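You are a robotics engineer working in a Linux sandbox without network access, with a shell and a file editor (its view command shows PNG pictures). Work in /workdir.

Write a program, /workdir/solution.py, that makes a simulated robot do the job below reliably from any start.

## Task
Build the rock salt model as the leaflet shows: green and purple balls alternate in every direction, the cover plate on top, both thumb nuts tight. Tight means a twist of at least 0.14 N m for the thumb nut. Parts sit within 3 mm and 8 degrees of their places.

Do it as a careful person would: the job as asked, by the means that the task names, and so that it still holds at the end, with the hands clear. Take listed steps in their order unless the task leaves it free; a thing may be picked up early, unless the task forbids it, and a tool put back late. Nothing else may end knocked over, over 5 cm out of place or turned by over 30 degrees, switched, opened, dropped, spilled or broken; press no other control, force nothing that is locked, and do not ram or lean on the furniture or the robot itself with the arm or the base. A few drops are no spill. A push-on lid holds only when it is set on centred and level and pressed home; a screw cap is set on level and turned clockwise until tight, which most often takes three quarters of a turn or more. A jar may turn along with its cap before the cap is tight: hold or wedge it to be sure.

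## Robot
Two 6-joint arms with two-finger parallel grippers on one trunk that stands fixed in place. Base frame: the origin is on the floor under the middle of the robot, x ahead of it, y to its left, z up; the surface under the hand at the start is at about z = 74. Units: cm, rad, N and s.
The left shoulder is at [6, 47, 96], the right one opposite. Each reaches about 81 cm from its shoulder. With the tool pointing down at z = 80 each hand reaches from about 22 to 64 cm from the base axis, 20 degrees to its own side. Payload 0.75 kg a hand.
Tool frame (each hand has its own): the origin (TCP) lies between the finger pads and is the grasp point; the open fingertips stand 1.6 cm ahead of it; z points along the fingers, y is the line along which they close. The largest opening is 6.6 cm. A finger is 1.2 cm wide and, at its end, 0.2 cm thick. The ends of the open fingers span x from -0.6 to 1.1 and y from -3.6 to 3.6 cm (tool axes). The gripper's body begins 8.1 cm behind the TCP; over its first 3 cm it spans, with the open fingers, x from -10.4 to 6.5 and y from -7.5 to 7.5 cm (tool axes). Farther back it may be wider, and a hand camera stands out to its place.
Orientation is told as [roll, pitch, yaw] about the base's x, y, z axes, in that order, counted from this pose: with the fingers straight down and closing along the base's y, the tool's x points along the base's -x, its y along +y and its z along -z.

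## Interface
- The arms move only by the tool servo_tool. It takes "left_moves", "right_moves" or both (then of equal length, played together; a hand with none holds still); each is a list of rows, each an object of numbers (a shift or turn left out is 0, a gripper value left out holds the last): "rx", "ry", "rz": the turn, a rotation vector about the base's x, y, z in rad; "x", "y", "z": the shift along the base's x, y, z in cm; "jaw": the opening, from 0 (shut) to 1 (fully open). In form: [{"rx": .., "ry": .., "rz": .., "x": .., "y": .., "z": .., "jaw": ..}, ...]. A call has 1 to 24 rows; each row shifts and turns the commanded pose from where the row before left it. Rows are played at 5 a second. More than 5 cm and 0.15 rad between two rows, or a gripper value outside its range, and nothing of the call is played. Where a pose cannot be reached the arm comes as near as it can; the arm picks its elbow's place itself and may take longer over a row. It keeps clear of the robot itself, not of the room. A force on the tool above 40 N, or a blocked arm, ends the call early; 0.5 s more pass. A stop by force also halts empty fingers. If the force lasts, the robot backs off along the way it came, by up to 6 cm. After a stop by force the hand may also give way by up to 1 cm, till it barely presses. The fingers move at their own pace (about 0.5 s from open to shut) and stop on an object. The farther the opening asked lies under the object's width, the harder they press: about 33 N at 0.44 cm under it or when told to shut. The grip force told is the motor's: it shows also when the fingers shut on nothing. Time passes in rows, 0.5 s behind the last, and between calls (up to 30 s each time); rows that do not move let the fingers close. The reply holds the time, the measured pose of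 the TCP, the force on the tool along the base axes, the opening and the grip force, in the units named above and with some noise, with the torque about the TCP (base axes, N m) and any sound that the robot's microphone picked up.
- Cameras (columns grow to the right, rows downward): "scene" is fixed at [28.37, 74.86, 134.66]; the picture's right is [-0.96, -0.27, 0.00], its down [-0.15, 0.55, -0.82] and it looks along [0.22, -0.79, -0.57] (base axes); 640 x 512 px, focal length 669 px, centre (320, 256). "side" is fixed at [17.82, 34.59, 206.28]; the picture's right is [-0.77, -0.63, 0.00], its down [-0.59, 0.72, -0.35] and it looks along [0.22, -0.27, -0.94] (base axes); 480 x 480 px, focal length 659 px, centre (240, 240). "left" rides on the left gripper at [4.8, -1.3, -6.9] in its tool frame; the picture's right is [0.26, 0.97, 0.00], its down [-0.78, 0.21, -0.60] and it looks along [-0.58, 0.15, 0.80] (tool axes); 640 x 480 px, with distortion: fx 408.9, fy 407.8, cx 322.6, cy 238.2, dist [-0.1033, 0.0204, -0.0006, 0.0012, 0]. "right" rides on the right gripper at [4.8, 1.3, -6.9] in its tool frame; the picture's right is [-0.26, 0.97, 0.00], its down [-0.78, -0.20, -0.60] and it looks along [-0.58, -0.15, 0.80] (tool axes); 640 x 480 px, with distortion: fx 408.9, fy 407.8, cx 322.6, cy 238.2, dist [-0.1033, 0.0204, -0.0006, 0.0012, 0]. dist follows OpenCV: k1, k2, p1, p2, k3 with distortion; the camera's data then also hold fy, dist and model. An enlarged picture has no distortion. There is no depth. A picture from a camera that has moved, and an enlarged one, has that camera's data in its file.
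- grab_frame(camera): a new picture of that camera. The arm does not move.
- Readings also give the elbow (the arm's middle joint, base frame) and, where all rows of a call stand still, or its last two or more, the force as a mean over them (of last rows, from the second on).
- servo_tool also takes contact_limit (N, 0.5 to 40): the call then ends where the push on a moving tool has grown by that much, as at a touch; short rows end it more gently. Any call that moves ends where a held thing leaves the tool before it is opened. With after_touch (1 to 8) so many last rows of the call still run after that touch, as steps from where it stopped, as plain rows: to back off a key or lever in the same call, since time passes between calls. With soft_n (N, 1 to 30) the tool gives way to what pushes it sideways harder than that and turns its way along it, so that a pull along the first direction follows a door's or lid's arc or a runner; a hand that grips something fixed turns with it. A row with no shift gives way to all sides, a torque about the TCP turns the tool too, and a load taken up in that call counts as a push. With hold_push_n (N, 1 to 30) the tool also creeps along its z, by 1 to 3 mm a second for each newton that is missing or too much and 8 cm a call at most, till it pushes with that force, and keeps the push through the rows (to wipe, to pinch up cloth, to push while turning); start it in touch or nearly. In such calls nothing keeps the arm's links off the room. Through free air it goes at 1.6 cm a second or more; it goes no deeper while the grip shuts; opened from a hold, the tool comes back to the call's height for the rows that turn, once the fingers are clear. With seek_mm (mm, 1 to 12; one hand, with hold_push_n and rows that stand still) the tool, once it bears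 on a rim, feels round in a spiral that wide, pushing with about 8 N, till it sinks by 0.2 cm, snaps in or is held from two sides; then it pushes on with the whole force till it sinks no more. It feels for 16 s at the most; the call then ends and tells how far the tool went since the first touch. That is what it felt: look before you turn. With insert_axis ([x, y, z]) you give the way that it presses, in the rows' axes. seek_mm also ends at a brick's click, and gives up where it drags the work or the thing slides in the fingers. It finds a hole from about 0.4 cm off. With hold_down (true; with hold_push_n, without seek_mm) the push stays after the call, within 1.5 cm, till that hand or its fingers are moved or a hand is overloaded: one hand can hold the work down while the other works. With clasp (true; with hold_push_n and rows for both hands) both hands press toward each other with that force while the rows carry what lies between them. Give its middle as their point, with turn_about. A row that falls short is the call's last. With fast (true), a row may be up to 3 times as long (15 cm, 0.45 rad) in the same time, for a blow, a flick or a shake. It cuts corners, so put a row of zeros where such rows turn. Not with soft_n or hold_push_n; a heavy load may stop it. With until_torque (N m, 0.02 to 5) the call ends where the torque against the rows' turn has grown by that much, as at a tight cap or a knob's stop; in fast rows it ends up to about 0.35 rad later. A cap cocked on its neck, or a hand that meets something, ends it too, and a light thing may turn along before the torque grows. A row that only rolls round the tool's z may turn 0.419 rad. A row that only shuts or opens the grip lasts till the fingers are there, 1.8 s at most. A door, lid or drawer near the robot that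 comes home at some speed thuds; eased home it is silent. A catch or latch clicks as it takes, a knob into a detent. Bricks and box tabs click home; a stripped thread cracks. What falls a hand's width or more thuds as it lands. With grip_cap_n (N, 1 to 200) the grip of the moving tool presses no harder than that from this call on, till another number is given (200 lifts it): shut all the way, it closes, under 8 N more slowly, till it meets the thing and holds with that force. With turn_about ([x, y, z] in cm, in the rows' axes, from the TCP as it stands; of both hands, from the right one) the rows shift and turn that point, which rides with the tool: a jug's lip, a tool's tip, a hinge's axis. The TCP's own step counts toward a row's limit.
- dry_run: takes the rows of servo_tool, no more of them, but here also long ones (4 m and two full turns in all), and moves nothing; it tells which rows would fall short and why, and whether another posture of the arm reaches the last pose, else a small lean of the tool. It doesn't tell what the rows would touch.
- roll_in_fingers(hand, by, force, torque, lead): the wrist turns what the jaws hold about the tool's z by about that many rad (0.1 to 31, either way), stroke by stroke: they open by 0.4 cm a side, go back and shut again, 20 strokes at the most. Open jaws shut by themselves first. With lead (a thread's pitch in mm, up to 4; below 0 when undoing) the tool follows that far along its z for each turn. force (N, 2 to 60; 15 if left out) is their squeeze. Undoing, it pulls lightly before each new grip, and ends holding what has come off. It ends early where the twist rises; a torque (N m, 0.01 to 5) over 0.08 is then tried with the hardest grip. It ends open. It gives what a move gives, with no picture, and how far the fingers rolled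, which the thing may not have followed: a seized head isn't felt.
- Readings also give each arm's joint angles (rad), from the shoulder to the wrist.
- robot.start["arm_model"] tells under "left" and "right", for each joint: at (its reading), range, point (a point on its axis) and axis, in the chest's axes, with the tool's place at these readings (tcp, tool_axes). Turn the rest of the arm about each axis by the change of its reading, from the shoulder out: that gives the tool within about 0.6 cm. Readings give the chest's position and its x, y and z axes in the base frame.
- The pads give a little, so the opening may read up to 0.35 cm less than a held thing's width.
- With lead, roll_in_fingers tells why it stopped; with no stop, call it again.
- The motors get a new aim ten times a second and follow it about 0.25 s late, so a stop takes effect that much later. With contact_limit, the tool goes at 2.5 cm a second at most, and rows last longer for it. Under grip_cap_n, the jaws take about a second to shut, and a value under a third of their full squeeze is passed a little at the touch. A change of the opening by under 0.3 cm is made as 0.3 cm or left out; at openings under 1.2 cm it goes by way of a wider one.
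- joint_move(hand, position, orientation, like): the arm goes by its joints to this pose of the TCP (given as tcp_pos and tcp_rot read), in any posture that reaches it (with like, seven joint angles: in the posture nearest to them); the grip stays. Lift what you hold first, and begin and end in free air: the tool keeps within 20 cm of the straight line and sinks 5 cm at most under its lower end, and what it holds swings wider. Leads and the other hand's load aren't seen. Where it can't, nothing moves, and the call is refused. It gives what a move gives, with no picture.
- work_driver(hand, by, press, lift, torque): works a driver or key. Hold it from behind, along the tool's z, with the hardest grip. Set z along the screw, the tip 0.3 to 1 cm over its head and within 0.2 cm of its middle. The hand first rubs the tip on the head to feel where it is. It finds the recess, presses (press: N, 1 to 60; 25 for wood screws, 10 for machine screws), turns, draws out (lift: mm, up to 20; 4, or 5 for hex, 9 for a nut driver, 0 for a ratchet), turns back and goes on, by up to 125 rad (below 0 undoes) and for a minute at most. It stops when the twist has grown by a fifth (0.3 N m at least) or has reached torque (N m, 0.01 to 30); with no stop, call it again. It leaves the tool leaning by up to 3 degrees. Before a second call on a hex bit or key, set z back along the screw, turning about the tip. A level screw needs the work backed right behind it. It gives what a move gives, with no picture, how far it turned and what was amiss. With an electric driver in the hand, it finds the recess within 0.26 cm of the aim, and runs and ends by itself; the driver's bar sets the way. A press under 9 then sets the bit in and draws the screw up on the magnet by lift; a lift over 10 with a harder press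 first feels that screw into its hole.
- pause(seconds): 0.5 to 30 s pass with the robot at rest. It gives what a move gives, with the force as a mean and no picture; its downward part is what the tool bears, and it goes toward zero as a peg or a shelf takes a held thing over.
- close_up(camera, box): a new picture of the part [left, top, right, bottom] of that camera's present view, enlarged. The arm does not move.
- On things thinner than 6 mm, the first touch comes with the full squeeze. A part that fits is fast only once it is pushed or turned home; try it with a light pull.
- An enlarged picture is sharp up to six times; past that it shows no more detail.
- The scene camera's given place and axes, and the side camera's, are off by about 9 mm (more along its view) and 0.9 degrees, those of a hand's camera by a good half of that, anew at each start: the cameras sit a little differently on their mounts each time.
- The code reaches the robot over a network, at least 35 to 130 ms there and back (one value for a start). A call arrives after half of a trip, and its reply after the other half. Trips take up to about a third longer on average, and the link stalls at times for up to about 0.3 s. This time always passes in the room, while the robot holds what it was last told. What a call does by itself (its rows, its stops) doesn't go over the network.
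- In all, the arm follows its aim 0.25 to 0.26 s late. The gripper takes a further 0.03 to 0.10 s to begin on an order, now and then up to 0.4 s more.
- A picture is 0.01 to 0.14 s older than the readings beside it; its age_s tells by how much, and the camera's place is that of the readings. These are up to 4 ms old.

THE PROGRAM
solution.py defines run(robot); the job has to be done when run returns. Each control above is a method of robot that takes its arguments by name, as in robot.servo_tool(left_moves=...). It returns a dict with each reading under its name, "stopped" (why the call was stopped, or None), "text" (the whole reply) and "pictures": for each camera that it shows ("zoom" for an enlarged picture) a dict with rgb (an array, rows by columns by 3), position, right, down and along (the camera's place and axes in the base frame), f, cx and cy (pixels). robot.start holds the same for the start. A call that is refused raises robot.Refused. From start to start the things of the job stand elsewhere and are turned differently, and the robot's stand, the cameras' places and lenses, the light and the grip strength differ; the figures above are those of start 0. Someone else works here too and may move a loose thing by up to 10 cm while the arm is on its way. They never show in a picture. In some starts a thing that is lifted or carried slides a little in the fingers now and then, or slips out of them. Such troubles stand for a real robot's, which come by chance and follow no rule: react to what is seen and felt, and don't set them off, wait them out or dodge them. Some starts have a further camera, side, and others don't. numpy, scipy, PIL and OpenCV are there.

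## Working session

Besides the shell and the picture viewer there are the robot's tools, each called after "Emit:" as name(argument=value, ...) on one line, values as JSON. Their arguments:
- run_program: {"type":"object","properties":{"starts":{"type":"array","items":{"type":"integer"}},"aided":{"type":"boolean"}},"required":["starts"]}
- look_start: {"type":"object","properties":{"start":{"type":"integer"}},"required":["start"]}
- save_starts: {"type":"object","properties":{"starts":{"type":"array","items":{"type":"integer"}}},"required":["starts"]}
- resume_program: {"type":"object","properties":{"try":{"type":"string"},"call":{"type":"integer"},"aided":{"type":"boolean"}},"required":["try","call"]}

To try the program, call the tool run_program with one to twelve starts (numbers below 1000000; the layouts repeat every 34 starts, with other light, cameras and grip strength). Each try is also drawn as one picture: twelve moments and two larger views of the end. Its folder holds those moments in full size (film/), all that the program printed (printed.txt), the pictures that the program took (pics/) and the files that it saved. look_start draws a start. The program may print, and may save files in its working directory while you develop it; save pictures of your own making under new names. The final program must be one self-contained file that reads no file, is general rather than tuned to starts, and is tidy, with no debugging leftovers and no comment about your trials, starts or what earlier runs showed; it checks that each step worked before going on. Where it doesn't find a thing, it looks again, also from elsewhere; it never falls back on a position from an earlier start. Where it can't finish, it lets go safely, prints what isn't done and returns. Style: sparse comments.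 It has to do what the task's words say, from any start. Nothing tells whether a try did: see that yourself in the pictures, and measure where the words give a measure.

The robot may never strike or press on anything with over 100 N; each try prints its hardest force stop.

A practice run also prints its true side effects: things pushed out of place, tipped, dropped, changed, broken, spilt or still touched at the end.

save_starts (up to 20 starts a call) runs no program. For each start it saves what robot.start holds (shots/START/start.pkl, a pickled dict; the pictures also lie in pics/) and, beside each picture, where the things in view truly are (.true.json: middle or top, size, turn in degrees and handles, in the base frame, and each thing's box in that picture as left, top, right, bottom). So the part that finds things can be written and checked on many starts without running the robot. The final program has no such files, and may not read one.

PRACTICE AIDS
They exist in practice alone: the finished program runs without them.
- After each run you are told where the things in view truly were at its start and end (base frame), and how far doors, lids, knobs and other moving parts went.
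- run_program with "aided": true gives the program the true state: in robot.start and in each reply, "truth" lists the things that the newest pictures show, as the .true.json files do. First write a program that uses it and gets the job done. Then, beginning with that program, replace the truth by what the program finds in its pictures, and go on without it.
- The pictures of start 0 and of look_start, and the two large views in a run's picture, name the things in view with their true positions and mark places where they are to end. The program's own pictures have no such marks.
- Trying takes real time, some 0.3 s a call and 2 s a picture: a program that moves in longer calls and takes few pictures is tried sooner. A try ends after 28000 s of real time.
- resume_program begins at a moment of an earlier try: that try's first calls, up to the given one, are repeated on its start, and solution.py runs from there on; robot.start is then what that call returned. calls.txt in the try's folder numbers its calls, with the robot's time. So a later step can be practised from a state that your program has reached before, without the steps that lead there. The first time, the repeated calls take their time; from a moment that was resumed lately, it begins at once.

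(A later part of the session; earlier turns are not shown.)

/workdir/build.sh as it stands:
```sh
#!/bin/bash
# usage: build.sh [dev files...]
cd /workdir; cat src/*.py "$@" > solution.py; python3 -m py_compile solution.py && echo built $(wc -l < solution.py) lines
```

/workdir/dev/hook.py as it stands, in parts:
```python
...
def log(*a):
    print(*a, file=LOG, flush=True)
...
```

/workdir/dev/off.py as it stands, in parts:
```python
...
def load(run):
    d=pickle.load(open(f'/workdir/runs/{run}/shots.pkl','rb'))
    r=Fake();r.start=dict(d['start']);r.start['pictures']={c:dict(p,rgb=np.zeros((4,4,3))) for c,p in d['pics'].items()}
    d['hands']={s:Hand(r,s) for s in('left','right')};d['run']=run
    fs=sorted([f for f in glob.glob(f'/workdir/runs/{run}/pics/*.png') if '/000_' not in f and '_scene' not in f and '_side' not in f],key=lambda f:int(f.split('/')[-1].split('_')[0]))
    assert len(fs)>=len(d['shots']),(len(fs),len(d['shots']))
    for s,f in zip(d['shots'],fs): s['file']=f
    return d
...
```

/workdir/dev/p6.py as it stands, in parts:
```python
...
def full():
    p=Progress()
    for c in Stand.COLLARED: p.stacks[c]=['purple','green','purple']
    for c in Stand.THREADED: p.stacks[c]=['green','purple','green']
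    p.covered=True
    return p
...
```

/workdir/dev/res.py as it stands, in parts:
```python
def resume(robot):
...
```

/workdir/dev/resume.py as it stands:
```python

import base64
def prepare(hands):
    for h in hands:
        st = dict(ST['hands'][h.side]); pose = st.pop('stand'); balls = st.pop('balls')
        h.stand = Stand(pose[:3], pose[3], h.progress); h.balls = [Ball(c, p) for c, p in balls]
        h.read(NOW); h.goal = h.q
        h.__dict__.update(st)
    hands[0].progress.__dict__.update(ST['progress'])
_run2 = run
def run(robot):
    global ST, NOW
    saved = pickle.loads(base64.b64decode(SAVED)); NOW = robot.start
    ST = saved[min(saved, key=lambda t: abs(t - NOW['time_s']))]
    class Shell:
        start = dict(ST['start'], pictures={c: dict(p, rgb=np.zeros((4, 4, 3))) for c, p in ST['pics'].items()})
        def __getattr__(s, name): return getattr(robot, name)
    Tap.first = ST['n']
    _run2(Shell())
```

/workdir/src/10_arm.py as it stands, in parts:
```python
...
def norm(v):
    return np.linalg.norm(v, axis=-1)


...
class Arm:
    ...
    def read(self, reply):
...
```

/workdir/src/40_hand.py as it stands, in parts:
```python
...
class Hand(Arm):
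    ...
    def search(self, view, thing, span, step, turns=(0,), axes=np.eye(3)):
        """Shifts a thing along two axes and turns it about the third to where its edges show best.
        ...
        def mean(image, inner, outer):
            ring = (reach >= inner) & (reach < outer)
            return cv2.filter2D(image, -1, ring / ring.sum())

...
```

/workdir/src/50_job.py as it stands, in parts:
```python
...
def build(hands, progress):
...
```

Emit:
run_program(starts=[101,104,106,108,110,113,114,116,119,121,124,127], aided=true)

```text
start 101: the program ran to its end; ended at 560 s after 360 calls; force stops 0; side effects: salt na is still touched; picture: runs/026_start101/film.png
truly, at the start (base frame, cm): sodium ball middle [56.0, -22.1, 76.3], turned -77.0 degrees; sodium ball middle [51.4, -29.3, 76.3], turned -77.0 degrees; chloride ball middle [57.4, -27.9, 77.2], turned -77.0 degrees; chloride ball middle [54.7, -16.2, 77.2], turned -77.0 degrees; sodium ball middle [48.6, -17.7, 76.3], turned -77.0 degrees; sodium ball middle [52.0, 16.0, 76.3], turned -112.0 degrees; chloride ball middle [50.0, -23.5, 77.2], turned -77.0 degrees; chloride ball middle [54.2, 21.6, 77.2], turned -112.0 degrees; sodium ball middle [46.3, 18.3, 76.3], turned -112.0 degrees; sodium ball middle [48.5, 23.8, 76.3], turned -112.0 degrees; chloride ball middle [56.5, 27.1, 77.2], turned -112.0 degrees; chloride ball middle [50.7, 29.4, 77.2], turned -112.0 degrees; cover plate middle [67.1, -21.1, 76.0], turned -99.0 degrees; thumb nut middle [68.1, -14.8, 75.5], turned 81.0 degrees; thumb nut middle [66.2, -27.5, 75.5], turned 81.0 degrees; wash bottle middle [47.5, -40.0, 78.2], turned -99.0 degrees
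truly, at the end (base frame, cm): sodium ball middle [55.8, -22.0, 76.3], turned -77.0 degrees; sodium ball middle [53.1, -0.7, 77.8], turned -22.0 degrees; chloride ball middle [53.2, -0.7, 80.9], turned -34.0 degrees; chloride ball middle [54.5, -16.2, 77.2], turned -77.0 degrees; sodium ball middle [49.8, -0.7, 80.9], turned -30.0 degrees; sodium ball middle [45.8, 25.9, 92.4], turned -114.0 degrees; chloride ball middle [49.8, -0.7, 77.8], turned -31.0 degrees; chloride ball middle [53.9, 21.7, 77.2], turned -111.0 degrees; sodium ball middle [53.2, 2.6, 80.9], turned -156.0 degrees; sodium ball middle [49.8, 2.6, 77.8], turned -158.0 degrees; chloride ball middle [49.8, 2.6, 80.9], turned -156.0 degrees; chloride ball middle [53.2, 2.7, 77.8], turned -165.0 degrees; cover plate middle [67.1, -21.1, 76.0], turned -99.0 degrees; thumb nut middle [68.1, -14.8, 75.5], turned 81.0 degrees; thumb nut middle [66.2, -27.5, 75.5], turned 81.0 degrees; peg board middle [52.8, -22.7, 75.1], turned -77.0 degrees
Not finished: no purple ball is found.

start 104: the program ran to its end; ended at 1834 s after 1060 calls; force stops 0; side effects: none; picture: runs/026_start104/film.png
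truly, at the start (base frame, cm): sodium ball middle [52.9, -20.7, 76.3], turned -75.0 degrees; sodium ball middle [48.4, -28.1, 76.3], turned -75.0 degrees; chloride ball middle [54.4, -26.5, 77.2], turned -75.0 degrees; chloride ball middle [51.3, -14.9, 77.2], turned -75.0 degrees; sodium ball middle [45.3, -16.6, 76.3], turned -75.0 degrees; sodium ball middle [51.9, 13.9, 76.3], turned -81.0 degrees; chloride ball middle [46.9, -22.3, 77.2], turned -75.0 degrees; chloride ball middle [51.1, 19.9, 77.2], turned -81.0 degrees; sodium ball middle [45.8, 13.0, 76.3], turned -81.0 degrees; sodium ball middle [44.9, 18.9, 76.3], turned -81.0 degrees; chloride ball middle [50.2, 25.8, 77.2], turned -81.0 degrees; chloride ball middle [44.0, 24.9, 77.2], turned -81.0 degrees; cover plate middle [64.8, -23.7, 76.0], turned -87.0 degrees; thumb nut middle [64.4, -17.3, 75.5], turned 93.0 degrees; thumb nut middle [65.2, -30.1, 75.5], turned 93.0 degrees; peg board middle [49.9, -21.5, 75.1], turned -75.0 degrees
truly, at the end (base frame, cm): sodium ball middle [53.5, -0.3, 83.9], turned -28.0 degrees; sodium ball middle [53.5, -0.3, 77.8], turned -28.0 degrees; chloride ball middle [53.5, -0.2, 80.8], turned -27.0 degrees; chloride ball middle [50.2, -0.5, 83.9], turned -27.0 degrees; sodium ball middle [50.1, -0.5, 80.9], turned -27.0 degrees; sodium ball middle [50.0, 2.9, 83.9], turned -103.0 degrees; chloride ball middle [50.2, -0.4, 77.8], turned -27.0 degrees; chloride ball middle [53.3, 3.1, 83.9], turned -123.0 degrees; sodium ball middle [53.3, 3.1, 80.9], turned -120.0 degrees; sodium ball middle [50.0, 2.9, 77.8], turned -123.0 degrees; chloride ball middle [50.0, 2.9, 80.8], turned -124.0 degrees; chloride ball middle [53.4, 3.0, 77.8], turned -121.0 degrees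; cover plate middle [51.7, 1.3, 86.3], turned 2.0 degrees; thumb nut middle [50.2, -0.4, 87.4], turned 88.0 degrees; thumb nut middle [53.3, 3.1, 87.4], turned 135.0 degrees; peg board middle [49.5, -22.0, 75.1], turned -74.0 degrees
The rock salt model is built.

start 106: the program ran to its end; ended at 1379 s after 836 calls; force stops 0; side effects: none; picture: runs/026_start106/film.png
truly, at the start (base frame, cm): sodium ball middle [52.1, -24.1, 76.3], turned -129.0 degrees; sodium ball middle [43.6, -24.9, 76.3], turned -129.0 degrees; chloride ball middle [48.4, -28.8, 77.2], turned -129.0 degrees; chloride ball middle [55.9, -19.5, 77.2], turned -129.0 degrees; sodium ball middle [51.1, -15.6, 76.3], turned -129.0 degrees; sodium ball middle [52.8, 18.2, 76.3], turned -79.0 degrees; chloride ball middle [47.3, -20.2, 77.2], turned -129.0 degrees; chloride ball middle [51.6, 24.0, 77.2], turned -79.0 degrees; sodium ball middle [46.7, 16.9, 76.3], turned -79.0 degrees; sodium ball middle [45.5, 22.8, 76.3], turned -79.0 degrees; chloride ball middle [50.4, 29.9, 77.2], turned -79.0 degrees; chloride ball middle [44.4, 28.7, 77.2], turned -79.0 degrees; cover plate middle [66.0, -18.7, 76.0], turned -90.0 degrees; thumb nut middle [66.0, -12.3, 75.5], turned 90.0 degrees; thumb nut middle [66.0, -25.1, 75.5], turned 90.0 degrees; wash bottle middle [47.5, -40.0, 78.2], turned -99.0 degrees
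truly, at the end (base frame, cm): sodium ball middle [50.2, -0.4, 80.9], turned -78.0 degrees; sodium ball middle [53.5, -0.2, 77.8], turned -80.0 degrees; chloride ball middle [50.2, -0.3, 77.8], turned -71.0 degrees; chloride ball middle [50.2, -0.3, 83.9], turned -80.0 degrees; sodium ball middle [53.5, -0.2, 83.9], turned -82.0 degrees; sodium ball middle [50.1, 3.0, 83.9], turned -123.0 degrees; chloride ball middle [53.5, -0.2, 80.8], turned -83.0 degrees; chloride ball middle [53.4, 3.1, 83.9], turned -122.0 degrees; sodium ball middle [53.5, 3.1, 80.9], turned -121.0 degrees; sodium ball middle [50.1, 3.0, 77.8], turned -123.0 degrees; chloride ball middle [50.1, 3.0, 80.8], turned -124.0 degrees; chloride ball middle [53.5, 3.1, 77.8], turned -121.0 degrees; cover plate middle [51.8, 1.4, 86.3], turned 1.0 degrees; thumb nut middle [66.0, -12.3, 75.5], turned 90.0 degrees; thumb nut middle [53.4, 3.1, 87.4], turned 90.0 degrees; peg board middle [49.5, -22.4, 75.1], turned -128.0 degrees
Not finished: a thumb nut isn't tight.

start 108: the program ran to its end; ended at 1801 s after 1102 calls; force stops 0; side effects: none; picture: runs/026_start108/film.png
truly, at the start (base frame, cm): sodium ball middle [54.3, -18.0, 76.3], turned -100.0 degrees; sodium ball middle [47.1, -22.9, 76.3], turned -100.0 degrees; chloride ball middle [53.2, -23.9, 77.2], turned -100.0 degrees; chloride ball middle [55.3, -12.1, 77.2], turned -100.0 degrees; sodium ball middle [49.2, -11.0, 76.3], turned -100.0 degrees; sodium ball middle [57.0, 17.1, 76.3], turned -111.0 degrees; chloride ball middle [48.2, -16.9, 77.2], turned -100.0 degrees; chloride ball middle [59.2, 22.7, 77.2], turned -111.0 degrees; sodium ball middle [51.3, 19.4, 76.3], turned -111.0 degrees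; sodium ball middle [53.5, 25.0, 76.3], turned -111.0 degrees; chloride ball middle [61.4, 28.3, 77.2], turned -111.0 degrees; chloride ball middle [55.7, 30.6, 77.2], turned -111.0 degrees; cover plate middle [68.7, -18.0, 76.0], turned -94.0 degrees; thumb nut middle [69.2, -11.6, 75.5], turned 86.0 degrees; thumb nut middle [68.2, -24.4, 75.5], turned 86.0 degrees; peg board middle [51.2, -17.5, 75.1], turned -100.0 degrees
truly, at the end (base frame, cm): sodium ball middle [53.3, -0.7, 83.9], turned -58.0 degrees; sodium ball middle [53.3, -0.7, 77.8], turned -59.0 degrees; chloride ball middle [53.3, -0.7, 80.8], turned -57.0 degrees; chloride ball middle [49.9, -0.7, 83.9], turned -75.0 degrees; sodium ball middle [50.0, -0.7, 80.9], turned -56.0 degrees; sodium ball middle [50.0, 2.7, 83.9], turned -157.0 degrees; chloride ball middle [49.9, -0.7, 77.8], turned -54.0 degrees; chloride ball middle [50.0, 2.7, 80.8], turned -157.0 degrees; sodium ball middle [53.4, 2.5, 80.9], turned -137.0 degrees; sodium ball middle [50.0, 2.6, 77.8], turned -157.0 degrees; chloride ball middle [53.3, 2.6, 83.9], turned -155.0 degrees; chloride ball middle [53.3, 2.6, 77.8], turned -155.0 degrees; cover plate middle [51.6, 1.0, 86.3], turned -2.0 degrees; thumb nut middle [49.9, -0.7, 87.4], turned 70.0 degrees; thumb nut middle [53.3, 2.6, 87.4], turned 122.0 degrees; peg board middle [50.9, -17.8, 75.1], turned -100.0 degrees
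The rock salt model is built.

start 110: the program ran to its end; ended at 1889 s after 1101 calls; force stops 0; side effects: none; picture: runs/026_start110/film.png
truly, at the start (base frame, cm): sodium ball middle [47.2, -21.2, 76.3], turned -63.0 degrees; sodium ball middle [44.4, -29.4, 76.3], turned -63.0 degrees; chloride ball middle [49.9, -26.5, 77.2], turned -63.0 degrees; chloride ball middle [44.5, -15.9, 77.2], turned -63.0 degrees; sodium ball middle [39.0, -18.7, 76.3], turned -63.0 degrees; sodium ball middle [48.7, 15.2, 76.3], turned -126.0 degrees; chloride ball middle [41.7, -24.0, 77.2], turned -63.0 degrees; chloride ball middle [52.3, 20.1, 77.2], turned -126.0 degrees; sodium ball middle [43.7, 18.9, 76.3], turned -126.0 degrees; sodium ball middle [47.2, 23.7, 76.3], turned -126.0 degrees; chloride ball middle [55.8, 25.0, 77.2], turned -126.0 degrees; chloride ball middle [50.7, 28.6, 77.2], turned -126.0 degrees; cover plate middle [59.8, -26.0, 76.0], turned -96.0 degrees; thumb nut middle [60.5, -19.6, 75.5], turned 84.0 degrees; thumb nut middle [59.1, -32.4, 75.5], turned 84.0 degrees; peg board middle [44.5, -22.6, 75.1], turned -63.0 degrees
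truly, at the end (base frame, cm): sodium ball middle [53.5, -0.9, 83.9], turned -20.0 degrees; sodium ball middle [53.4, -0.9, 77.8], turned -17.0 degrees; chloride ball middle [53.4, -0.9, 80.8], turned -21.0 degrees; chloride ball middle [50.0, -0.8, 83.9], turned -19.0 degrees; sodium ball middle [50.1, -0.8, 80.9], turned -19.0 degrees; sodium ball middle [50.2, 2.6, 83.9], turned -173.0 degrees; chloride ball middle [50.1, -0.8, 77.8], turned -18.0 degrees; chloride ball middle [50.2, 2.5, 80.8], turned -174.0 degrees; sodium ball middle [50.2, 2.6, 77.8], turned -173.0 degrees; sodium ball middle [53.6, 2.4, 80.9], turned -174.0 degrees; chloride ball middle [53.5, 2.5, 83.9], turned -172.0 degrees; chloride ball middle [53.5, 2.4, 77.8], turned 179.0 degrees; cover plate middle [51.7, 0.9, 86.3], turned -2.0 degrees; thumb nut middle [50.1, -0.8, 87.4], turned 87.0 degrees; thumb nut middle [53.5, 2.4, 87.4], turned 111.0 degrees; peg board middle [49.3, 22.7, 75.1], turned -127.0 degrees
The rock salt model is built.

start 113: the program ran to its end; ended at 1762 s after 1059 calls; force stops 0; side effects: none; picture: runs/026_start113/film.png
truly, at the start (base frame, cm): sodium ball middle [49.5, -20.5, 76.3], turned -61.0 degrees; sodium ball middle [46.9, -28.8, 76.3], turned -61.0 degrees; chloride ball middle [52.4, -25.8, 77.2], turned -61.0 degrees; chloride ball middle [46.6, -15.3, 77.2], turned -61.0 degrees; sodium ball middle [41.2, -18.3, 76.3], turned -61.0 degrees; sodium ball middle [61.7, 15.9, 76.3], turned -72.0 degrees; chloride ball middle [44.0, -23.5, 77.2], turned -61.0 degrees; chloride ball middle [59.8, 21.6, 77.2], turned -72.0 degrees; sodium ball middle [55.8, 14.0, 76.3], turned -72.0 degrees; sodium ball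 middle [54.0, 19.7, 76.3], turned -72.0 degrees; chloride ball middle [58.0, 27.3, 77.2], turned -72.0 degrees; chloride ball middle [52.1, 25.4, 77.2], turned -72.0 degrees; cover plate middle [65.6, -18.7, 76.0], turned -94.0 degrees; thumb nut middle [66.1, -12.3, 75.5], turned 86.0 degrees; thumb nut middle [65.2, -25.1, 75.5], turned 86.0 degrees; wash bottle middle [47.5, -40.0, 78.2], turned -99.0 degrees
truly, at the end (base frame, cm): sodium ball middle [53.3, -0.6, 83.9], turned -34.0 degrees; sodium ball middle [53.3, -0.6, 77.8], turned -34.0 degrees; chloride ball middle [53.3, -0.6, 80.8], turned -17.0 degrees; chloride ball middle [49.9, -0.6, 83.9], turned -16.0 degrees; sodium ball middle [50.0, -0.6, 80.9], turned -14.0 degrees; sodium ball middle [50.0, 2.7, 83.9], turned -112.0 degrees; chloride ball middle [50.0, -0.6, 77.8], turned -12.0 degrees; chloride ball middle [53.4, 2.7, 83.9], turned -115.0 degrees; sodium ball middle [53.3, 2.7, 80.9], turned -96.0 degrees; sodium ball middle [49.9, 2.7, 77.8], turned -104.0 degrees; chloride ball middle [50.0, 2.7, 80.8], turned -113.0 degrees; chloride ball middle [53.3, 2.7, 77.8], turned -112.0 degrees; cover plate middle [51.6, 1.1, 86.3], turned 0.0 degrees; thumb nut middle [50.0, -0.6, 87.4], turned 12.0 degrees; thumb nut middle [53.3, 2.8, 87.4], turned 119.0 degrees; peg board middle [56.5, 20.9, 75.1], turned -72.0 degrees
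The rock salt model is built.

start 114: the program ran to its end; ended at 1750 s after 1081 calls; force stops 0; side effects: none; picture: runs/026_start114/film.png
truly, at the start (base frame, cm): sodium ball middle [45.9, -19.0, 76.3], turned -92.0 degrees; sodium ball middle [39.6, -24.8, 76.3], turned -92.0 degrees; chloride ball middle [45.8, -25.0, 77.2], turned -92.0 degrees; chloride ball middle [46.1, -13.0, 77.2], turned -92.0 degrees; sodium ball middle [39.9, -12.8, 76.3], turned -92.0 degrees; sodium ball middle [57.1, 16.4, 76.3], turned -98.0 degrees; chloride ball middle [39.7, -18.8, 77.2], turned -92.0 degrees; chloride ball middle [57.9, 22.3, 77.2], turned -98.0 degrees; sodium ball middle [50.9, 17.2, 76.3], turned -98.0 degrees; sodium ball middle [51.8, 23.2, 76.3], turned -98.0 degrees; chloride ball middle [58.8, 28.2, 77.2], turned -98.0 degrees; chloride ball middle [52.6, 29.1, 77.2], turned -98.0 degrees; cover plate middle [57.9, -16.1, 76.0], turned -109.0 degrees; thumb nut middle [60.0, -10.1, 75.5], turned 71.0 degrees; thumb nut middle [55.8, -22.2, 75.5], turned 71.0 degrees; lattice stand middle [51.5, 1.0, 80.9], turned -90.0 degrees
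truly, at the end (base frame, cm): sodium ball middle [53.3, -0.5, 83.9], turned -64.0 degrees; sodium ball middle [53.3, -0.5, 77.8], turned -50.0 degrees; chloride ball middle [53.3, -0.6, 80.8], turned -49.0 degrees; chloride ball middle [49.9, -0.6, 83.9], turned -42.0 degrees; sodium ball middle [50.0, -0.6, 80.9], turned -37.0 degrees; sodium ball middle [49.8, 2.7, 83.9], turned -144.0 degrees; chloride ball middle [49.9, -0.7, 77.8], turned -44.0 degrees; chloride ball middle [53.2, 2.8, 83.9], turned -141.0 degrees; sodium ball middle [53.2, 2.8, 80.9], turned -144.0 degrees; sodium ball middle [49.8, 2.7, 77.8], turned -104.0 degrees; chloride ball middle [49.9, 2.7, 80.8], turned -143.0 degrees; chloride ball middle [53.2, 2.8, 77.8], turned -142.0 degrees; cover plate middle [51.5, 1.1, 86.3], turned 1.0 degrees; thumb nut middle [49.9, -0.6, 87.4], turned 48.0 degrees; thumb nut middle [53.2, 2.8, 87.4], turned 98.0 degrees; peg board middle [42.9, -19.1, 75.1], turned -91.0 degrees
The rock salt model is built.

start 116: the program ran to its end; ended at 673 s after 437 calls; force stops 0; side effects: none; picture: runs/026_start116/film.png
truly, at the start (base frame, cm): sodium ball middle [50.4, -20.9, 76.3], turned -89.0 degrees; sodium ball middle [44.3, -26.9, 76.3], turned -89.0 degrees; chloride ball middle [50.5, -26.9, 77.2], turned -89.0 degrees; chloride ball middle [50.3, -14.9, 77.2], turned -89.0 degrees; sodium ball middle [44.1, -14.9, 76.3], turned -89.0 degrees; sodium ball middle [49.7, 18.6, 76.3], turned -112.0 degrees; chloride ball middle [44.2, -20.9, 77.2], turned -89.0 degrees; chloride ball middle [52.0, 24.2, 77.2], turned -112.0 degrees; sodium ball middle [44.0, 21.0, 76.3], turned -112.0 degrees; sodium ball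 middle [46.2, 26.5, 76.3], turned -112.0 degrees; chloride ball middle [54.2, 29.8, 77.2], turned -112.0 degrees; chloride ball middle [48.5, 32.1, 77.2], turned -112.0 degrees; cover plate middle [63.8, -21.7, 76.0], turned -75.0 degrees; thumb nut middle [62.2, -15.5, 75.5], turned 105.0 degrees; thumb nut middle [65.5, -27.8, 75.5], turned 105.0 degrees; peg board middle [47.3, -20.9, 75.1], turned -89.0 degrees
truly, at the end (base frame, cm): sodium ball middle [53.2, -0.6, 83.9], turned -44.0 degrees; sodium ball middle [53.1, -0.7, 77.8], turned -35.0 degrees; chloride ball middle [53.2, -0.7, 80.8], turned -35.0 degrees; chloride ball middle [49.9, -0.6, 83.9], turned -43.0 degrees; sodium ball middle [49.8, -0.7, 80.9], turned -45.0 degrees; sodium ball middle [49.8, 2.7, 83.9], turned -152.0 degrees; chloride ball middle [49.8, -0.6, 77.8], turned -43.0 degrees; chloride ball middle [53.2, 2.7, 83.9], turned -156.0 degrees; sodium ball middle [53.2, 2.7, 80.9], turned -147.0 degrees; sodium ball middle [49.8, 2.7, 77.8], turned -157.0 degrees; chloride ball middle [49.9, 2.7, 80.8], turned -157.0 degrees; chloride ball middle [53.2, 2.7, 77.8], turned -166.0 degrees; cover plate middle [63.6, -21.6, 76.0], turned -75.0 degrees; thumb nut middle [62.2, -15.5, 75.5], turned 105.0 degrees; thumb nut middle [65.5, -27.8, 75.5], turned 105.0 degrees; peg board middle [49.0, 25.4, 75.1], turned -113.0 degrees
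Not finished: the right hand doesn't find the stand.

start 119: the program ran to its end; ended at 540 s after 351 calls; force stops 0; side effects: none; picture: runs/026_start119/film.png
truly, at the start (base frame, cm): sodium ball middle [48.7, -21.2, 76.3], turned -71.0 degrees; sodium ball middle [44.8, -28.9, 76.3], turned -71.0 degrees; chloride ball middle [50.7, -26.9, 77.2], turned -71.0 degrees; chloride ball middle [46.8, -15.5, 77.2], turned -71.0 degrees; sodium ball middle [40.9, -17.6, 76.3], turned -71.0 degrees; sodium ball middle [47.8, 20.2, 76.3], turned -59.0 degrees; chloride ball middle [42.9, -23.2, 77.2], turned -71.0 degrees; chloride ball middle [44.7, 25.4, 77.2], turned -59.0 degrees; sodium ball middle [42.5, 17.0, 76.3], turned -59.0 degrees; sodium ball middle [39.4, 22.2, 76.3], turned -59.0 degrees; chloride ball middle [41.6, 30.5, 77.2], turned -59.0 degrees; chloride ball middle [36.3, 27.3, 77.2], turned -59.0 degrees; cover plate middle [62.4, -16.7, 76.0], turned -85.0 degrees; thumb nut middle [61.8, -10.3, 75.5], turned 95.0 degrees; thumb nut middle [62.9, -23.0, 75.5], turned 95.0 degrees; lattice stand middle [51.5, 1.0, 80.9], turned -90.0 degrees
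truly, at the end (base frame, cm): sodium ball middle [48.6, -21.3, 76.3], turned -71.0 degrees; sodium ball middle [52.8, 0.9, 77.8], turned -33.0 degrees; chloride ball middle [50.6, -27.0, 77.2], turned -71.0 degrees; chloride ball middle [46.7, -15.6, 77.2], turned -71.0 degrees; sodium ball middle [49.5, 1.6, 80.9], turned -37.0 degrees; sodium ball middle [47.6, 20.5, 76.3], turned -59.0 degrees; chloride ball middle [49.5, 1.6, 77.8], turned -37.0 degrees; chloride ball middle [44.5, 25.7, 77.2], turned -60.0 degrees; sodium ball middle [53.5, 4.2, 80.9], turned -116.0 degrees; sodium ball middle [50.3, 4.9, 77.8], turned 123.0 degrees; chloride ball middle [30.6, 1.8, 75.7], turned -128.0 degrees; chloride ball middle [53.5, 4.1, 77.8], turned -116.0 degrees; cover plate middle [62.4, -16.7, 76.0], turned -85.0 degrees; thumb nut middle [61.8, -10.3, 75.5], turned 95.0 degrees; thumb nut middle [62.9, -23.0, 75.5], turned 95.0 degrees; peg board middle [45.7, -22.4, 75.1], turned -71.0 degrees
Not finished: the left hand doesn't find the stand.

start 121: the program ran to its end; ended at 1810 s after 1071 calls; force stops 0; side effects: none; picture: runs/026_start121/film.png
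truly, at the start (base frame, cm): sodium ball middle [55.0, -23.4, 76.3], turned -88.0 degrees; sodium ball middle [49.0, -29.6, 76.3], turned -88.0 degrees; chloride ball middle [55.2, -29.4, 77.2], turned -88.0 degrees; chloride ball middle [54.7, -17.4, 77.2], turned -88.0 degrees; sodium ball middle [48.5, -17.6, 76.3], turned -88.0 degrees; sodium ball middle [61.3, 19.4, 76.3], turned -71.0 degrees; chloride ball middle [48.8, -23.6, 77.2], turned -88.0 degrees; chloride ball middle [59.3, 25.1, 77.2], turned -71.0 degrees; sodium ball middle [55.4, 17.4, 76.3], turned -71.0 degrees; sodium ball middle [53.5, 23.1, 76.3], turned -71.0 degrees; chloride ball middle [57.4, 30.8, 77.2], turned -71.0 degrees; chloride ball middle [51.5, 28.8, 77.2], turned -71.0 degrees; cover plate middle [65.5, -15.1, 76.0], turned -95.0 degrees; thumb nut middle [66.1, -8.7, 75.5], turned 85.0 degrees; thumb nut middle [64.8, -21.4, 75.5], turned 85.0 degrees; peg board middle [51.9, -23.5, 75.1], turned -88.0 degrees
truly, at the end (base frame, cm): sodium ball middle [53.4, -0.4, 83.9], turned -48.0 degrees; sodium ball middle [53.4, -0.4, 77.8], turned -48.0 degrees; chloride ball middle [53.4, -0.4, 80.8], turned -43.0 degrees; chloride ball middle [50.1, -0.3, 83.9], turned -42.0 degrees; sodium ball middle [50.1, -0.4, 80.9], turned -42.0 degrees; sodium ball middle [50.1, 3.0, 83.9], turned -120.0 degrees; chloride ball middle [50.1, -0.4, 77.8], turned -41.0 degrees; chloride ball middle [53.4, 3.0, 83.9], turned -115.0 degrees; sodium ball middle [53.4, 3.0, 80.9], turned -115.0 degrees; sodium ball middle [50.1, 3.0, 77.8], turned -120.0 degrees; chloride ball middle [50.1, 3.0, 80.8], turned -120.0 degrees; chloride ball middle [53.5, 2.9, 77.8], turned -124.0 degrees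; cover plate middle [51.7, 1.3, 86.3], turned -1.0 degrees; thumb nut middle [50.1, -0.4, 87.4], turned 50.0 degrees; thumb nut middle [53.5, 2.9, 87.4], turned 90.0 degrees; peg board middle [55.8, 24.3, 75.1], turned -72.0 degrees
The rock salt model is built.

start 124: the program ran to its end; ended at 1877 s after 1089 calls; force stops 0; side effects: none; picture: runs/026_start124/film.png
truly, at the start (base frame, cm): sodium ball middle [48.6, -19.0, 76.3], turned -67.0 degrees; sodium ball middle [45.3, -27.0, 76.3], turned -67.0 degrees; chloride ball middle [51.0, -24.6, 77.2], turned -67.0 degrees; chloride ball middle [46.3, -13.5, 77.2], turned -67.0 degrees; sodium ball middle [40.6, -15.9, 76.3], turned -67.0 degrees; sodium ball middle [46.4, 16.9, 76.3], turned -115.0 degrees; chloride ball middle [42.9, -21.5, 77.2], turned -67.0 degrees; chloride ball middle [49.0, 22.3, 77.2], turned -115.0 degrees; sodium ball middle [40.8, 19.5, 76.3], turned -115.0 degrees; sodium ball middle [43.4, 25.0, 76.3], turned -115.0 degrees; chloride ball middle [51.6, 27.7, 77.2], turned -115.0 degrees; chloride ball middle [45.9, 30.4, 77.2], turned -115.0 degrees; cover plate middle [65.0, -23.0, 76.0], turned -85.0 degrees; thumb nut middle [64.4, -16.6, 75.5], turned 95.0 degrees; thumb nut middle [65.6, -29.3, 75.5], turned 95.0 degrees; peg board middle [45.8, -20.3, 75.1], turned -67.0 degrees
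truly, at the end (base frame, cm): sodium ball middle [53.6, -1.6, 83.9], turned -29.0 degrees; sodium ball middle [53.6, -1.6, 77.8], turned -21.0 degrees; chloride ball middle [53.6, -1.6, 80.8], turned -29.0 degrees; chloride ball middle [50.2, -1.3, 83.9], turned -28.0 degrees; sodium ball middle [50.3, -1.3, 80.9], turned -28.0 degrees; sodium ball middle [50.7, 2.1, 83.9], turned -164.0 degrees; chloride ball middle [50.3, -1.2, 77.8], turned -26.0 degrees; chloride ball middle [54.0, 1.6, 83.9], turned -166.0 degrees; sodium ball middle [54.1, 1.6, 80.9], turned -165.0 degrees; sodium ball middle [50.6, 2.0, 77.8], turned -167.0 degrees; chloride ball middle [50.7, 2.1, 80.8], turned -166.0 degrees; chloride ball middle [54.0, 1.7, 77.8], turned -174.0 degrees; cover plate middle [52.1, 0.2, 86.3], turned -8.0 degrees; thumb nut middle [50.3, -1.3, 87.4], turned 91.0 degrees; thumb nut middle [54.0, 1.7, 87.4], turned 95.0 degrees; peg board middle [45.5, -20.7, 75.1], turned -66.0 degrees
The rock salt model is built.

start 127: the program ran to its end; ended at 1854 s after 1123 calls; force stops 0; side effects: none; picture: runs/026_start127/film.png
truly, at the start (base frame, cm): sodium ball middle [48.9, -18.2, 76.3], turned -87.0 degrees; sodium ball middle [43.1, -24.5, 76.3], turned -87.0 degrees; chloride ball middle [49.3, -24.2, 77.2], turned -87.0 degrees; chloride ball middle [48.6, -12.2, 77.2], turned -87.0 degrees; sodium ball middle [42.4, -12.5, 76.3], turned -87.0 degrees; sodium ball middle [42.1, 14.8, 76.3], turned -125.0 degrees; chloride ball middle [42.7, -18.5, 77.2], turned -87.0 degrees; chloride ball middle [45.6, 19.7, 77.2], turned -125.0 degrees; sodium ball middle [37.0, 18.3, 76.3], turned -125.0 degrees; sodium ball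 middle [40.5, 23.3, 76.3], turned -125.0 degrees; chloride ball middle [49.0, 24.6, 77.2], turned -125.0 degrees; chloride ball middle [43.9, 28.2, 77.2], turned -125.0 degrees; cover plate middle [60.6, -20.1, 76.0], turned -77.0 degrees; thumb nut middle [59.2, -13.9, 75.5], turned 103.0 degrees; thumb nut middle [62.1, -26.4, 75.5], turned 103.0 degrees; peg board middle [45.8, -18.4, 75.1], turned -87.0 degrees
truly, at the end (base frame, cm): sodium ball middle [53.7, 0.0, 83.9], turned -37.0 degrees; sodium ball middle [53.6, -0.1, 77.8], turned -36.0 degrees; chloride ball middle [53.7, -0.1, 80.8], turned -37.0 degrees; chloride ball middle [50.3, -0.3, 83.9], turned -37.0 degrees; sodium ball middle [50.3, -0.3, 80.9], turned -37.0 degrees; sodium ball middle [50.1, 3.0, 83.9], turned -163.0 degrees; chloride ball middle [50.3, -0.3, 77.8], turned -34.0 degrees; chloride ball middle [50.1, 3.0, 80.8], turned -164.0 degrees; sodium ball middle [53.5, 3.3, 80.9], turned -163.0 degrees; sodium ball middle [50.1, 3.0, 77.8], turned -169.0 degrees; chloride ball middle [53.5, 3.3, 83.9], turned -165.0 degrees; chloride ball middle [53.4, 3.2, 77.8], turned -174.0 degrees; cover plate middle [51.8, 1.5, 86.3], turned 3.0 degrees; thumb nut middle [50.3, -0.3, 87.4], turned 59.0 degrees; thumb nut middle [53.4, 3.3, 87.4], turned 154.0 degrees; peg board middle [45.4, -18.6, 75.1], turned -86.0 degrees
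The rock salt model is built.
```

```bash
cd /workdir
cat > dev/ev.sh <<'E'
#!/bin/bash
# unusual events of runs
for d in "$@"; do echo "== $d $(tail -1 $d/printed.txt)"; grep -E "STOP|False|FAIL|find_stand" $d/log.txt | grep -v "^  #[0-9]\{1,2\} . find_stand" | sed -e 's/T\[/[/g; s/, /,/g; s/  */ /g; s/the commanded pose is now the measured one//' | cut -c1-${W:-120} | head -${N:-6}; done
E
chmod +x dev/ev.sh; N=5 dev/ev.sh runs/026_start*
```

```text
== runs/026_start101 Not finished: no purple ball is found.
 #340 l sight_load False grip [ 0. 0.02 -0.04] lean [-1.08 -0.9 ] q 0.74 gap 1.96 at [-1.5 1.72 12.2 ] [49.9,2.7,88.0] y
 #340 l thread (False,array([-0.04, 0.26, 0.46]))
== runs/026_start104 The rock salt model is built.
 #365 r sight_stand False q 0.53 [52.56 0.72 75.67 -0. ]
== runs/026_start106 Not finished: a thumb nut isn't tight.
== runs/026_start108 The rock salt model is built.
== runs/026_start110 The rock salt model is built.
 #135 r locate False [ 42.38 -23.74 77.23] [41.8,-24.1,77.2] y-62 t0
== runs/026_start113 The rock salt model is built.
 #142 r locate False [ 44.58 -22.46 77.18] [44.1,-23.4,77.2] y-61 t0
 #150 r locate False [ 44.59 -22.48 77.18] [44.1,-23.4,77.2] y-61 t0
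 #398 r sight_stand False q 0.55 [51.52 2.14 75.7 0.02]
 #734 STOP stopped in row 5 (right hand): the held thing left the tool; 
 #736 r sight_load False grip [0.04 0. 0.94] lean [-0.26 0.44] q 0.87 gap 0.00 at [-1.62 -1.61 14.88] [53.3,2.9,87.4] y1
== runs/026_start114 The rock salt model is built.
== runs/026_start116 Not finished: the right hand doesn't find the stand.
 #385 r sight_stand False q 0.00 [51.63 -0. 75.78 -0. ]
 #387 r sight_stand False q 0.00 [51.63 -0. 75.78 -0. ]
== runs/026_start119 Not finished: the left hand doesn't find the stand.
 #219 l sight_load False grip [ 0.35 -0. 0.51] lean [0.29 1.25] q 0.87 gap 3.65 at [-1.36 1.9 13.65] [49.9,3.1,89.9] y-1
 #219 l thread (False,array([-0. , 0.02, 0.01]))
 #267 l pick False [ 0.35 -0.78 1.29] gap 5.43
 #290 l pick False [-0.35 0.01 -0.23] gap 5.54
 #302 l sight_stand False q 0.14 [51.02 0.61 75.73 -0.01]
== runs/026_start121 The rock salt model is built.
== runs/026_start124 The rock salt model is built.
== runs/026_start127 The rock salt model is built.
```

```bash
cd /workdir; show(){ awk -v a=$2 -v b=$3 '{match($0,/#[0-9]+/); n=substr($0,RSTART+1,RLENGTH-1)+0; if(n>=a&&n<=b)print}' runs/$1/log.txt | sed -e 's/T\[/[/g; s/, /,/g; s/  */ /g' | cut -c1-${4:-140}; }; declare -f show > dev/show.sh; echo 'show "$@"' >> dev/show.sh; chmod +x dev/show.sh; show 026_start101 322 345; echo; show 026_start119 208 305; echo; show 026_start116 372 400; echo; grep " L h" runs/026_start106/log.txt | sed -n '5,6p;22,31p' | sed -e 's/ e \[.*\]\] / /; s/|.*//'
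```

```text
 #323 l sight_load True grip [0.17 0.02 0.25] lean [-0.34 -0.03] q 0.74 gap 2.13 at [-1.66 1.49 12.87] [49.8,2.5,88.6] y-144 t70
 #323 l sight_stand True q 0.75 [51.89 1.39 75.73 0.01]
 #325 l sight_load True grip [0.08 0.01 0.18] lean [-1.32 -0.94] q 0.75 gap 2.13 at [-1.41 1.11 12.23] [50.1,2.1,87.9] y-139 t82
 #330 l sight_load True grip [0.08 0.01 0.18] lean [-0.16 0.01] q 0.75 gap 2.13 at [-1.84 1.94 12.64] [49.6,2.9,88.3] y-138 t83
 #330 l sight_stand True q 0.77 [51.89 1.39 75.76 0.01]
 #332 l sight_load True grip [ 0. 0.02 -0.04] lean [-1.07 -0.8 ] q 0.77 gap 2.02 at [-1.74 1.77 12.32] [49.7,2.7,88.0] y-133 t92
 #338 l sight_load True grip [ 0. 0.02 -0.04] lean [-0.11 -0.01] q 0.77 gap 1.99 at [-1.72 1.93 12.75] [49.8,2.9,88.5] y-133 t94
 #338 l sight_stand True q 0.74 [51.88 1.38 75.75 0.01]
 #340 l sight_load False grip [ 0. 0.02 -0.04] lean [-1.08 -0.9 ] q 0.74 gap 1.96 at [-1.5 1.72 12.2 ] [49.9,2.7,88.0] y-131 t99
 #340 l thread (False,array([-0.04, 0.26, 0.46]))
#340 l scan 

 #208 r sight_stand True q 0.84 [51.36 0.9 76.02 0.01]
 #208 r confirm (True,0.9583333)
#209 CHECK l add_ball ('green',(-1,1))
 #209 l plan green ball (-1,1) [41.26 30.22 77.22] (10,23) (-45,23)
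 #211 l locate True [41.2 30.46 77.22] [41.6,30.7,77.2] y-59 t0
 #215 l locate True [41.26 30.47 77.22] [41.6,30.7,77.2] y-59 t0
 #217 l pick True [-0. 0.02 0.01] gap 3.86
 #219 l sight_load False grip [ 0.35 -0. 0.51] lean [0.29 1.25] q 0.87 gap 3.65 at [-1.36 1.9 13.65] [49.9,3.1,89.9] y-117 t1
 #219 l thread (False,array([-0. , 0.02, 0.01]))
#219 l scan 
 #227 l plan green ball (-1,1) [49.35 -1.01 77.82] (0,45) (-45,45)
 #228 TEXT ['heard: thud']
 #229 l locate True [49.33 -0.99 77.82] [49.9,-0.6,77.8] y-24 t0
 #240 l locate True [49.26 -1.03 77.82] [49.8,-0.7,77.8] y-25 t0
 #242 l locate True [49.23 -0.63 77.82] [49.8,-0.3,77.8] y-25 t0
 #253 l locate True [49.33 -0.29 77.82] [49.9,0.0,77.8] y-28 t0
 #255 l locate True [49.33 -0.03 77.82] [49.8,0.3,77.8] y-29 t0
 #266 l locate True [49.45 0.26 77.82] [49.9,0.6,77.8] y-31 t0
 #267 l pick False [ 0.35 -0.78 1.29] gap 5.43
#267 l scan 
 #269 l plan green ball (-1,1) [44.25 25.16 77. ] (0,23) (-45,23)
 #271 l locate True [44.31 25.29 77. ] [44.5,25.6,77.2] y-59 t0
 #275 l locate True [44.47 25.37 77. ] [44.5,25.6,77.2] y-59 t0
 #277 l locate True [44.28 25.3 77. ] [44.5,25.6,77.2] y-59 t0
 #282 l locate True [44.49 25.37 77. ] [44.5,25.6,77.2] y-59 t0
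 #284 l locate True [44.29 25.32 77. ] [44.5,25.6,77.2] y-59 t0
 #289 l locate True [44.48 25.35 77. ] [44.5,25.6,77.2] y-59 t0
 #290 l pick False [-0.35 0.01 -0.23] gap 5.54
#290 l scan 
 #292 l plan green ball (-1,1) [44.3 25.19 76.97] (0,23) (-45,23)
 #294 l locate True [44.3 25.31 76.97] [44.5,25.6,77.2] y-59 t0
 #298 l locate True [44.53 25.36 76.97] [44.5,25.6,77.2] y-59 t0
 #300 l pick True [-0.27 0.03 0. ] gap 3.75
 #302 l sight_load True grip [0.32 0.02 0.11] lean [-0.08 1.03] q 0.87 gap 3.75 at [-1.57 2.19 14.16] [49.9,3.1,89.8] y-104 t1
 #302 l sight_stand False q 0.14 [51.02 0.61 75.73 -0.01]
#302 l scan 

 #372 r pick True [-0.1 0.03 0.08] gap 5.51
 #374 r sight_load True grip [ 0.39 -0.01 0.93] lean [0.6 2.41] q 0.98 gap 5.51 at [ 0.71 -4.1 16.86] [52.3,-3.1,92.1] y-1 t3
 #374 r sight_stand True q 0.75 [51.63 -0. 75.78 -0. ]
 #385 r sight_load True grip [ 0.39 -0.01 0.93] lean [0.05 0.2 ] q 0.98 gap 5.51 at [ 0.06 -0.02 13.38] [51.5,1.0,88.6] y0 t0
 #385 r sight_stand False q 0.00 [51.63 -0. 75.78 -0. ]
 #387 r sight_load True grip [ 0.4 -0.01 0.93] lean [ 0.29 -0.31] q 0.99 gap 5.51 at [ 0.2 -3.91 17.33] [51.7,-2.8,92.5] y0 t0
 #387 r sight_stand False q 0.00 [51.63 -0. 75.78 -0. ]
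#387 r scan 

  #462 l L h 1.83 m [6,-3,8] tw [20,8,13,16] g 9 T[53.2, 2.7, 87.8] y88 t0
  #471 l L h 1.81 m [1,-4,-6] tw [11,2,19,22] g 8 T[53.2, 2.7, 87.8] y12 t0
  #615 l L h 1.49 m [-3,-10,2] tw [19,9,16,24] g 27 T[53.2, 2.7, 87.5] y122 t0
  #624 l L h 1.47 m [-7,-17,-6] tw [21,2,20,22] g 27 T[53.2, 2.8, 87.5] y31 t0
  #633 l L h 1.45 m [-4,-4,3] tw [23,2,9,19] g 27 T[53.2, 2.8, 87.4] y-59 t0
  #642 l L h 1.43 m [0,-13,3] tw [13,3,25,25] g 27 T[53.3, 2.8, 87.4] y-149 t0
  #651 l L h 1.42 m [-8,-1,-8] tw [22,4,23,29] g 27 T[53.3, 2.8, 87.4] y123 t0
  #660 l L h 1.40 m [5,-7,6] tw [40,22,30,34] g 27 T[53.3, 2.8, 87.4] y104 t0
  #669 l L h 1.41 m [-11,-15,-13] tw [31,19,28,29] g 27 T[53.3, 2.8, 87.4] y102 t0
  #678 l L h 1.41 m [11,-11,3] tw [35,11,28,25] g 27 T[53.3, 2.9, 87.4] y101 t0
  #687 l L h 1.40 m [-1,-20,-4] tw [31,15,24,24] g 26 T[53.4, 2.9, 87.4] y100 t0
  #696 l L h 1.41 m [6,-19,2] tw [34,3,31,26] g 27 T[53.4, 2.9, 87.4] y98 t0
```

```bash
cd /workdir; dev/show.sh 026_start101 270 322 125 | grep -v sight_stand | sed -e 's/lean \[[^]]*\] q [0-9.]* //'; python3 - <<'E'
import re,glob,numpy as np,pickle
for d in sorted(glob.glob('runs/026_*')):
    out=[];free=[];rs=[]
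    for l in open(d+'/log.txt'):
        if 'CHECK' in l and 'tighten' in l or l.startswith('END'):
            if rs: out.append('g%d %s'%(g,np.round(sorted(rs)[::-1][:4]).astype(int).tolist()))
            free=[];rs=[]
        m=re.search(r' L h .* tw (\[.*?\]) g (\d+)',l)
        if m:
            t=np.array(eval(m.group(1)));g=int(m.group(2))
            if g<15: free.append(t)
            else: rs.append(np.mean(t-np.median(free,0)))
    L=open(d+'/log.txt').read()
    print(d[-3:],out,'dry',L.count(' d h '),'live',L.count(' L h '))
    sh=pickle.load(open(d+'/shots.pkl','rb'))['shots'];last={}
    for s in sh:
        t=s['truth']; t=t['things'] if isinstance(t,dict) else t
        for x in t:
            if 'ball' in x['name'] or 'nut' in x['name'] or 'plate' in x['name']: continue
            k=(x['name'],x['centre'][1]>5) if 'board' in x['name'] else x['name']
            if k in last and np.linalg.norm(np.array(x['centre'])-last[k])>1: print('   moved',s['n'],k,last[k],x['centre'])
            last[k]=np.array(x['centre'])
E
```

```text
 #270 l locate True [52.1 16.47 76.27] [51.7,16.1,76.3] y-112 t0
 #275 l locate True [52.11 16.48 76.27] [51.7,16.1,76.3] y-112 t0
 #277 l pick True [-0.13 -0.04 -0.05] gap 2.24
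 #279 l sight_load True grip [0.23 0.01 0.73] gap 2.24 at [-1.31 1.53 13.89] [50.2,2.5,89.5] y-157 t
 #287 l sight_load True grip [0.23 0.01 0.73] gap 2.24 at [-1.65 1.58 12.96] [49.9,2.5,88.6] y-157 t
 #289 l sight_load True grip [0.23 0.01 0.71] gap 2.24 at [-1.4 1.33 11.98] [50.1,2.3,87.7] y-156 t1
 #293 l sight_load True grip [0.23 0.01 0.71] gap 2.24 at [-1.75 1.92 12.86] [49.7,2.9,88.5] y-155 t
 #295 l sight_load True grip [0.23 0.01 0.65] gap 2.24 at [-1.55 1.75 12.35] [49.9,2.7,88.1] y-153 
 #303 l sight_load True grip [0.23 0.01 0.65] gap 2.24 at [-1.84 1.78 13.04] [49.7,2.8,88.7] y-153 
 #305 l sight_load True grip [0.22 0.02 0.53] gap 2.24 at [-1.68 1.54 12.35] [49.8,2.5,88.0] y-147 
 #309 l sight_load True grip [0.22 0.02 0.54] gap 2.24 at [-1.8 1.82 12.65] [49.7,2.8,88.3] y-147 t
 #311 l sight_load True grip [0.2 0.02 0.5 ] gap 2.24 at [-1.45 1.43 12.3 ] [50.0,2.4,88.0] y-144 t
 #315 l sight_load True grip [0.2 0.02 0.5 ] gap 2.24 at [-1.89 1.97 12.9 ] [49.6,3.0,88.6] y-144 t
 #317 l sight_load True grip [0.17 0.01 0.25] gap 2.16 at [-1.79 2.06 12.26] [49.7,3.0,88.0] y-143 
101 [] dry 0 live 0
104 ['g31 [17, 15, 13, 10]', 'g31 [15, 14, 13, 9]'] dry 4 live 62
106 ['g27 [16, 11, 9, 9]'] dry 2 live 46
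108 ['g25 [12, 12, 10, 5]', 'g25 [12, 11, 10, 9]'] dry 4 live 64
110 ['g28 [14, 12, 12, 9]', 'g28 [14, 13, 13, 10]'] dry 4 live 66
113 ['g33 [12, 11, 10, 8]', 'g33 [20, 18, 17, 6]'] dry 4 live 56
114 ['g34 [14, 13, 11, 7]', 'g33 [14, 12, 12, 0]'] dry 4 live 55
116 [] dry 0 live 0
119 [] dry 0 live 0
121 ['g33 [19, 15, 15, 8]', 'g33 [16, 13, 13, 2]'] dry 7 live 57
124 ['g30 [13, 12, 11, 10]', 'g30 [13, 12, 11, 9]'] dry 8 live 63
127 ['g24 [12, 12, 10, 9]', 'g23 [14, 14, 11, -2]'] dry 5 live 64
```

```bash
cd /workdir; cat > dev/stat.py <<'E'
import re,glob,sys,numpy as np
np.set_printoptions(precision=2,suppress=True)
V=lambda s:np.array([float(x) for x in s.replace(',',' ').split()])
rows={}
for d in sorted(sum([glob.glob(f'runs/{a}_*') for a in sys.argv[1:]],[])):
    cur=None
    for l in open(d+'/log.txt'):
        m=re.search(r'#(\d+) (.) plan (\w+) (\w+) \((.*?)\).*\((-?\d+),(\d+)\)$',l)
        if m: cur=dict(n=m.group(1),side=m.group(2),name=m.group(3),c=V(m.group(5)),az=np.radians(int(m.group(6))),S=[],gap=None)
        m=re.search(r'pick True.*gap ([\d.]+)',l)
        if m: cur['gap']=float(m.group(1))
        m=re.search(r'sight_load \w+ grip \[(.*?)\].*gap ([\d.]+) at \[(.*?)\] T.* t(\d+)',l)
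        if m: cur['S'].append((V(m.group(1)),float(m.group(2)),V(m.group(3)),int(m.group(4))))
        if ' thread (' in l and cur['S']:
            S=cur['S'];c=np.r_[cur['c']*1.6775,0];w=np.array([np.cos(cur['az']),np.sin(cur['az']),0]);n=np.cross([0,0,1],w)
            if S[0][3]>5 or abs(S[0][1]-cur['gap'])>.05 or len(S)>6: print(d[-3:],cur['n'],cur['side'],cur['name'],'sights',len(S),'grip',S[0][0],'gap',cur['gap'],S[0][1],'tilts',[s[3] for s in S][:9])
            i=next((i for i in range(2,len(S)) if S[i][2][2]<S[i-1][2][2]-.35),None)
            if i: rows.setdefault((cur['side'],cur['name']),[]).append([(S[i-1][2]-c)@w,(S[i-1][2]-c)@n,(S[i][2]-S[i-1][2])@w,(S[i][2]-S[i-1][2])@n,S[i-1][2][2]-S[i][2][2],len(S)])
for k,v in sorted(rows.items()): print(k,len(v),'mean',np.mean(v,0),'sd',np.std(v,0))
E
python3 dev/stat.py 026
```

```text
101 268 l purple sights 17 grip [0.23 0.01 0.73] gap 2.24 2.24 tilts [1, 1, 14, 17, 31, 32, 53, 54, 62]
104 288 l green sights 3 grip [-0.03  0.03  0.02] gap 3.87 3.75 tilts [3, 3, 2]
104 338 r cover sights 10 grip [ 0.06 -0.    1.  ] gap 5.52 5.52 tilts [2, 0, 0, 0, 0, 0, 0, 0, 0]
113 136 r green sights 3 grip [-0.05  0.    0.4 ] gap 3.9 3.88 tilts [7, 6, 6]
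113 290 r purple sights 3 grip [ 0.11 -0.02  1.01] gap 2.24 2.24 tilts [12, 11, 12]
114 290 r purple sights 3 grip [ 0.24 -0.02  0.91] gap 2.29 2.26 tilts [10, 8, 9]
114 378 r cover sights 12 grip [-0.05 -0.01  1.  ] gap 5.51 5.51 tilts [3, 0, 0, 0, 1, 1, 1, 0, 1]
119 209 l green sights 1 grip [ 0.35 -0.    0.51] gap 3.86 3.65 tilts [1]
127 131 r green sights 3 grip [0.09 0.01 0.08] gap 3.9 3.78 tilts [2, 2, 2]
127 781 r thumb sights 10 grip [0.06 0.   0.58] gap 1.99 1.99 tilts [1, 1, 1, 1, 1, 1, 1, 2, 1]
('l', 'green') 33 mean [-0.   -0.01  0.   -0.01  1.53  3.12] sd [0.08 0.07 0.06 0.08 0.22 0.41]
('l', 'purple') 35 mean [ 0.01  0.01 -0.01 -0.03  1.56  3.49] sd [0.07 0.08 0.09 0.06 0.26 2.35]
('r', 'cover') 9 mean [-0.93 -0.04  0.94  0.03  1.82  5.44] sd [1.63 0.13 1.66 0.12 0.95 3.1 ]
('r', 'green') 33 mean [-0.04 -0.    0.01  0.02  1.6   3.  ] sd [0.06 0.06 0.05 0.08 0.18 0.  ]
('r', 'purple') 34 mean [-0.03  0.01  0.02 -0.01  1.58  3.  ] sd [0.07 0.08 0.06 0.09 0.19 0.  ]
('r', 'thumb') 17 mean [-0.02  0.02  0.01 -0.04  0.92  4.12] sd [0.04 0.06 0.07 0.06 0.22 1.6 ]
```

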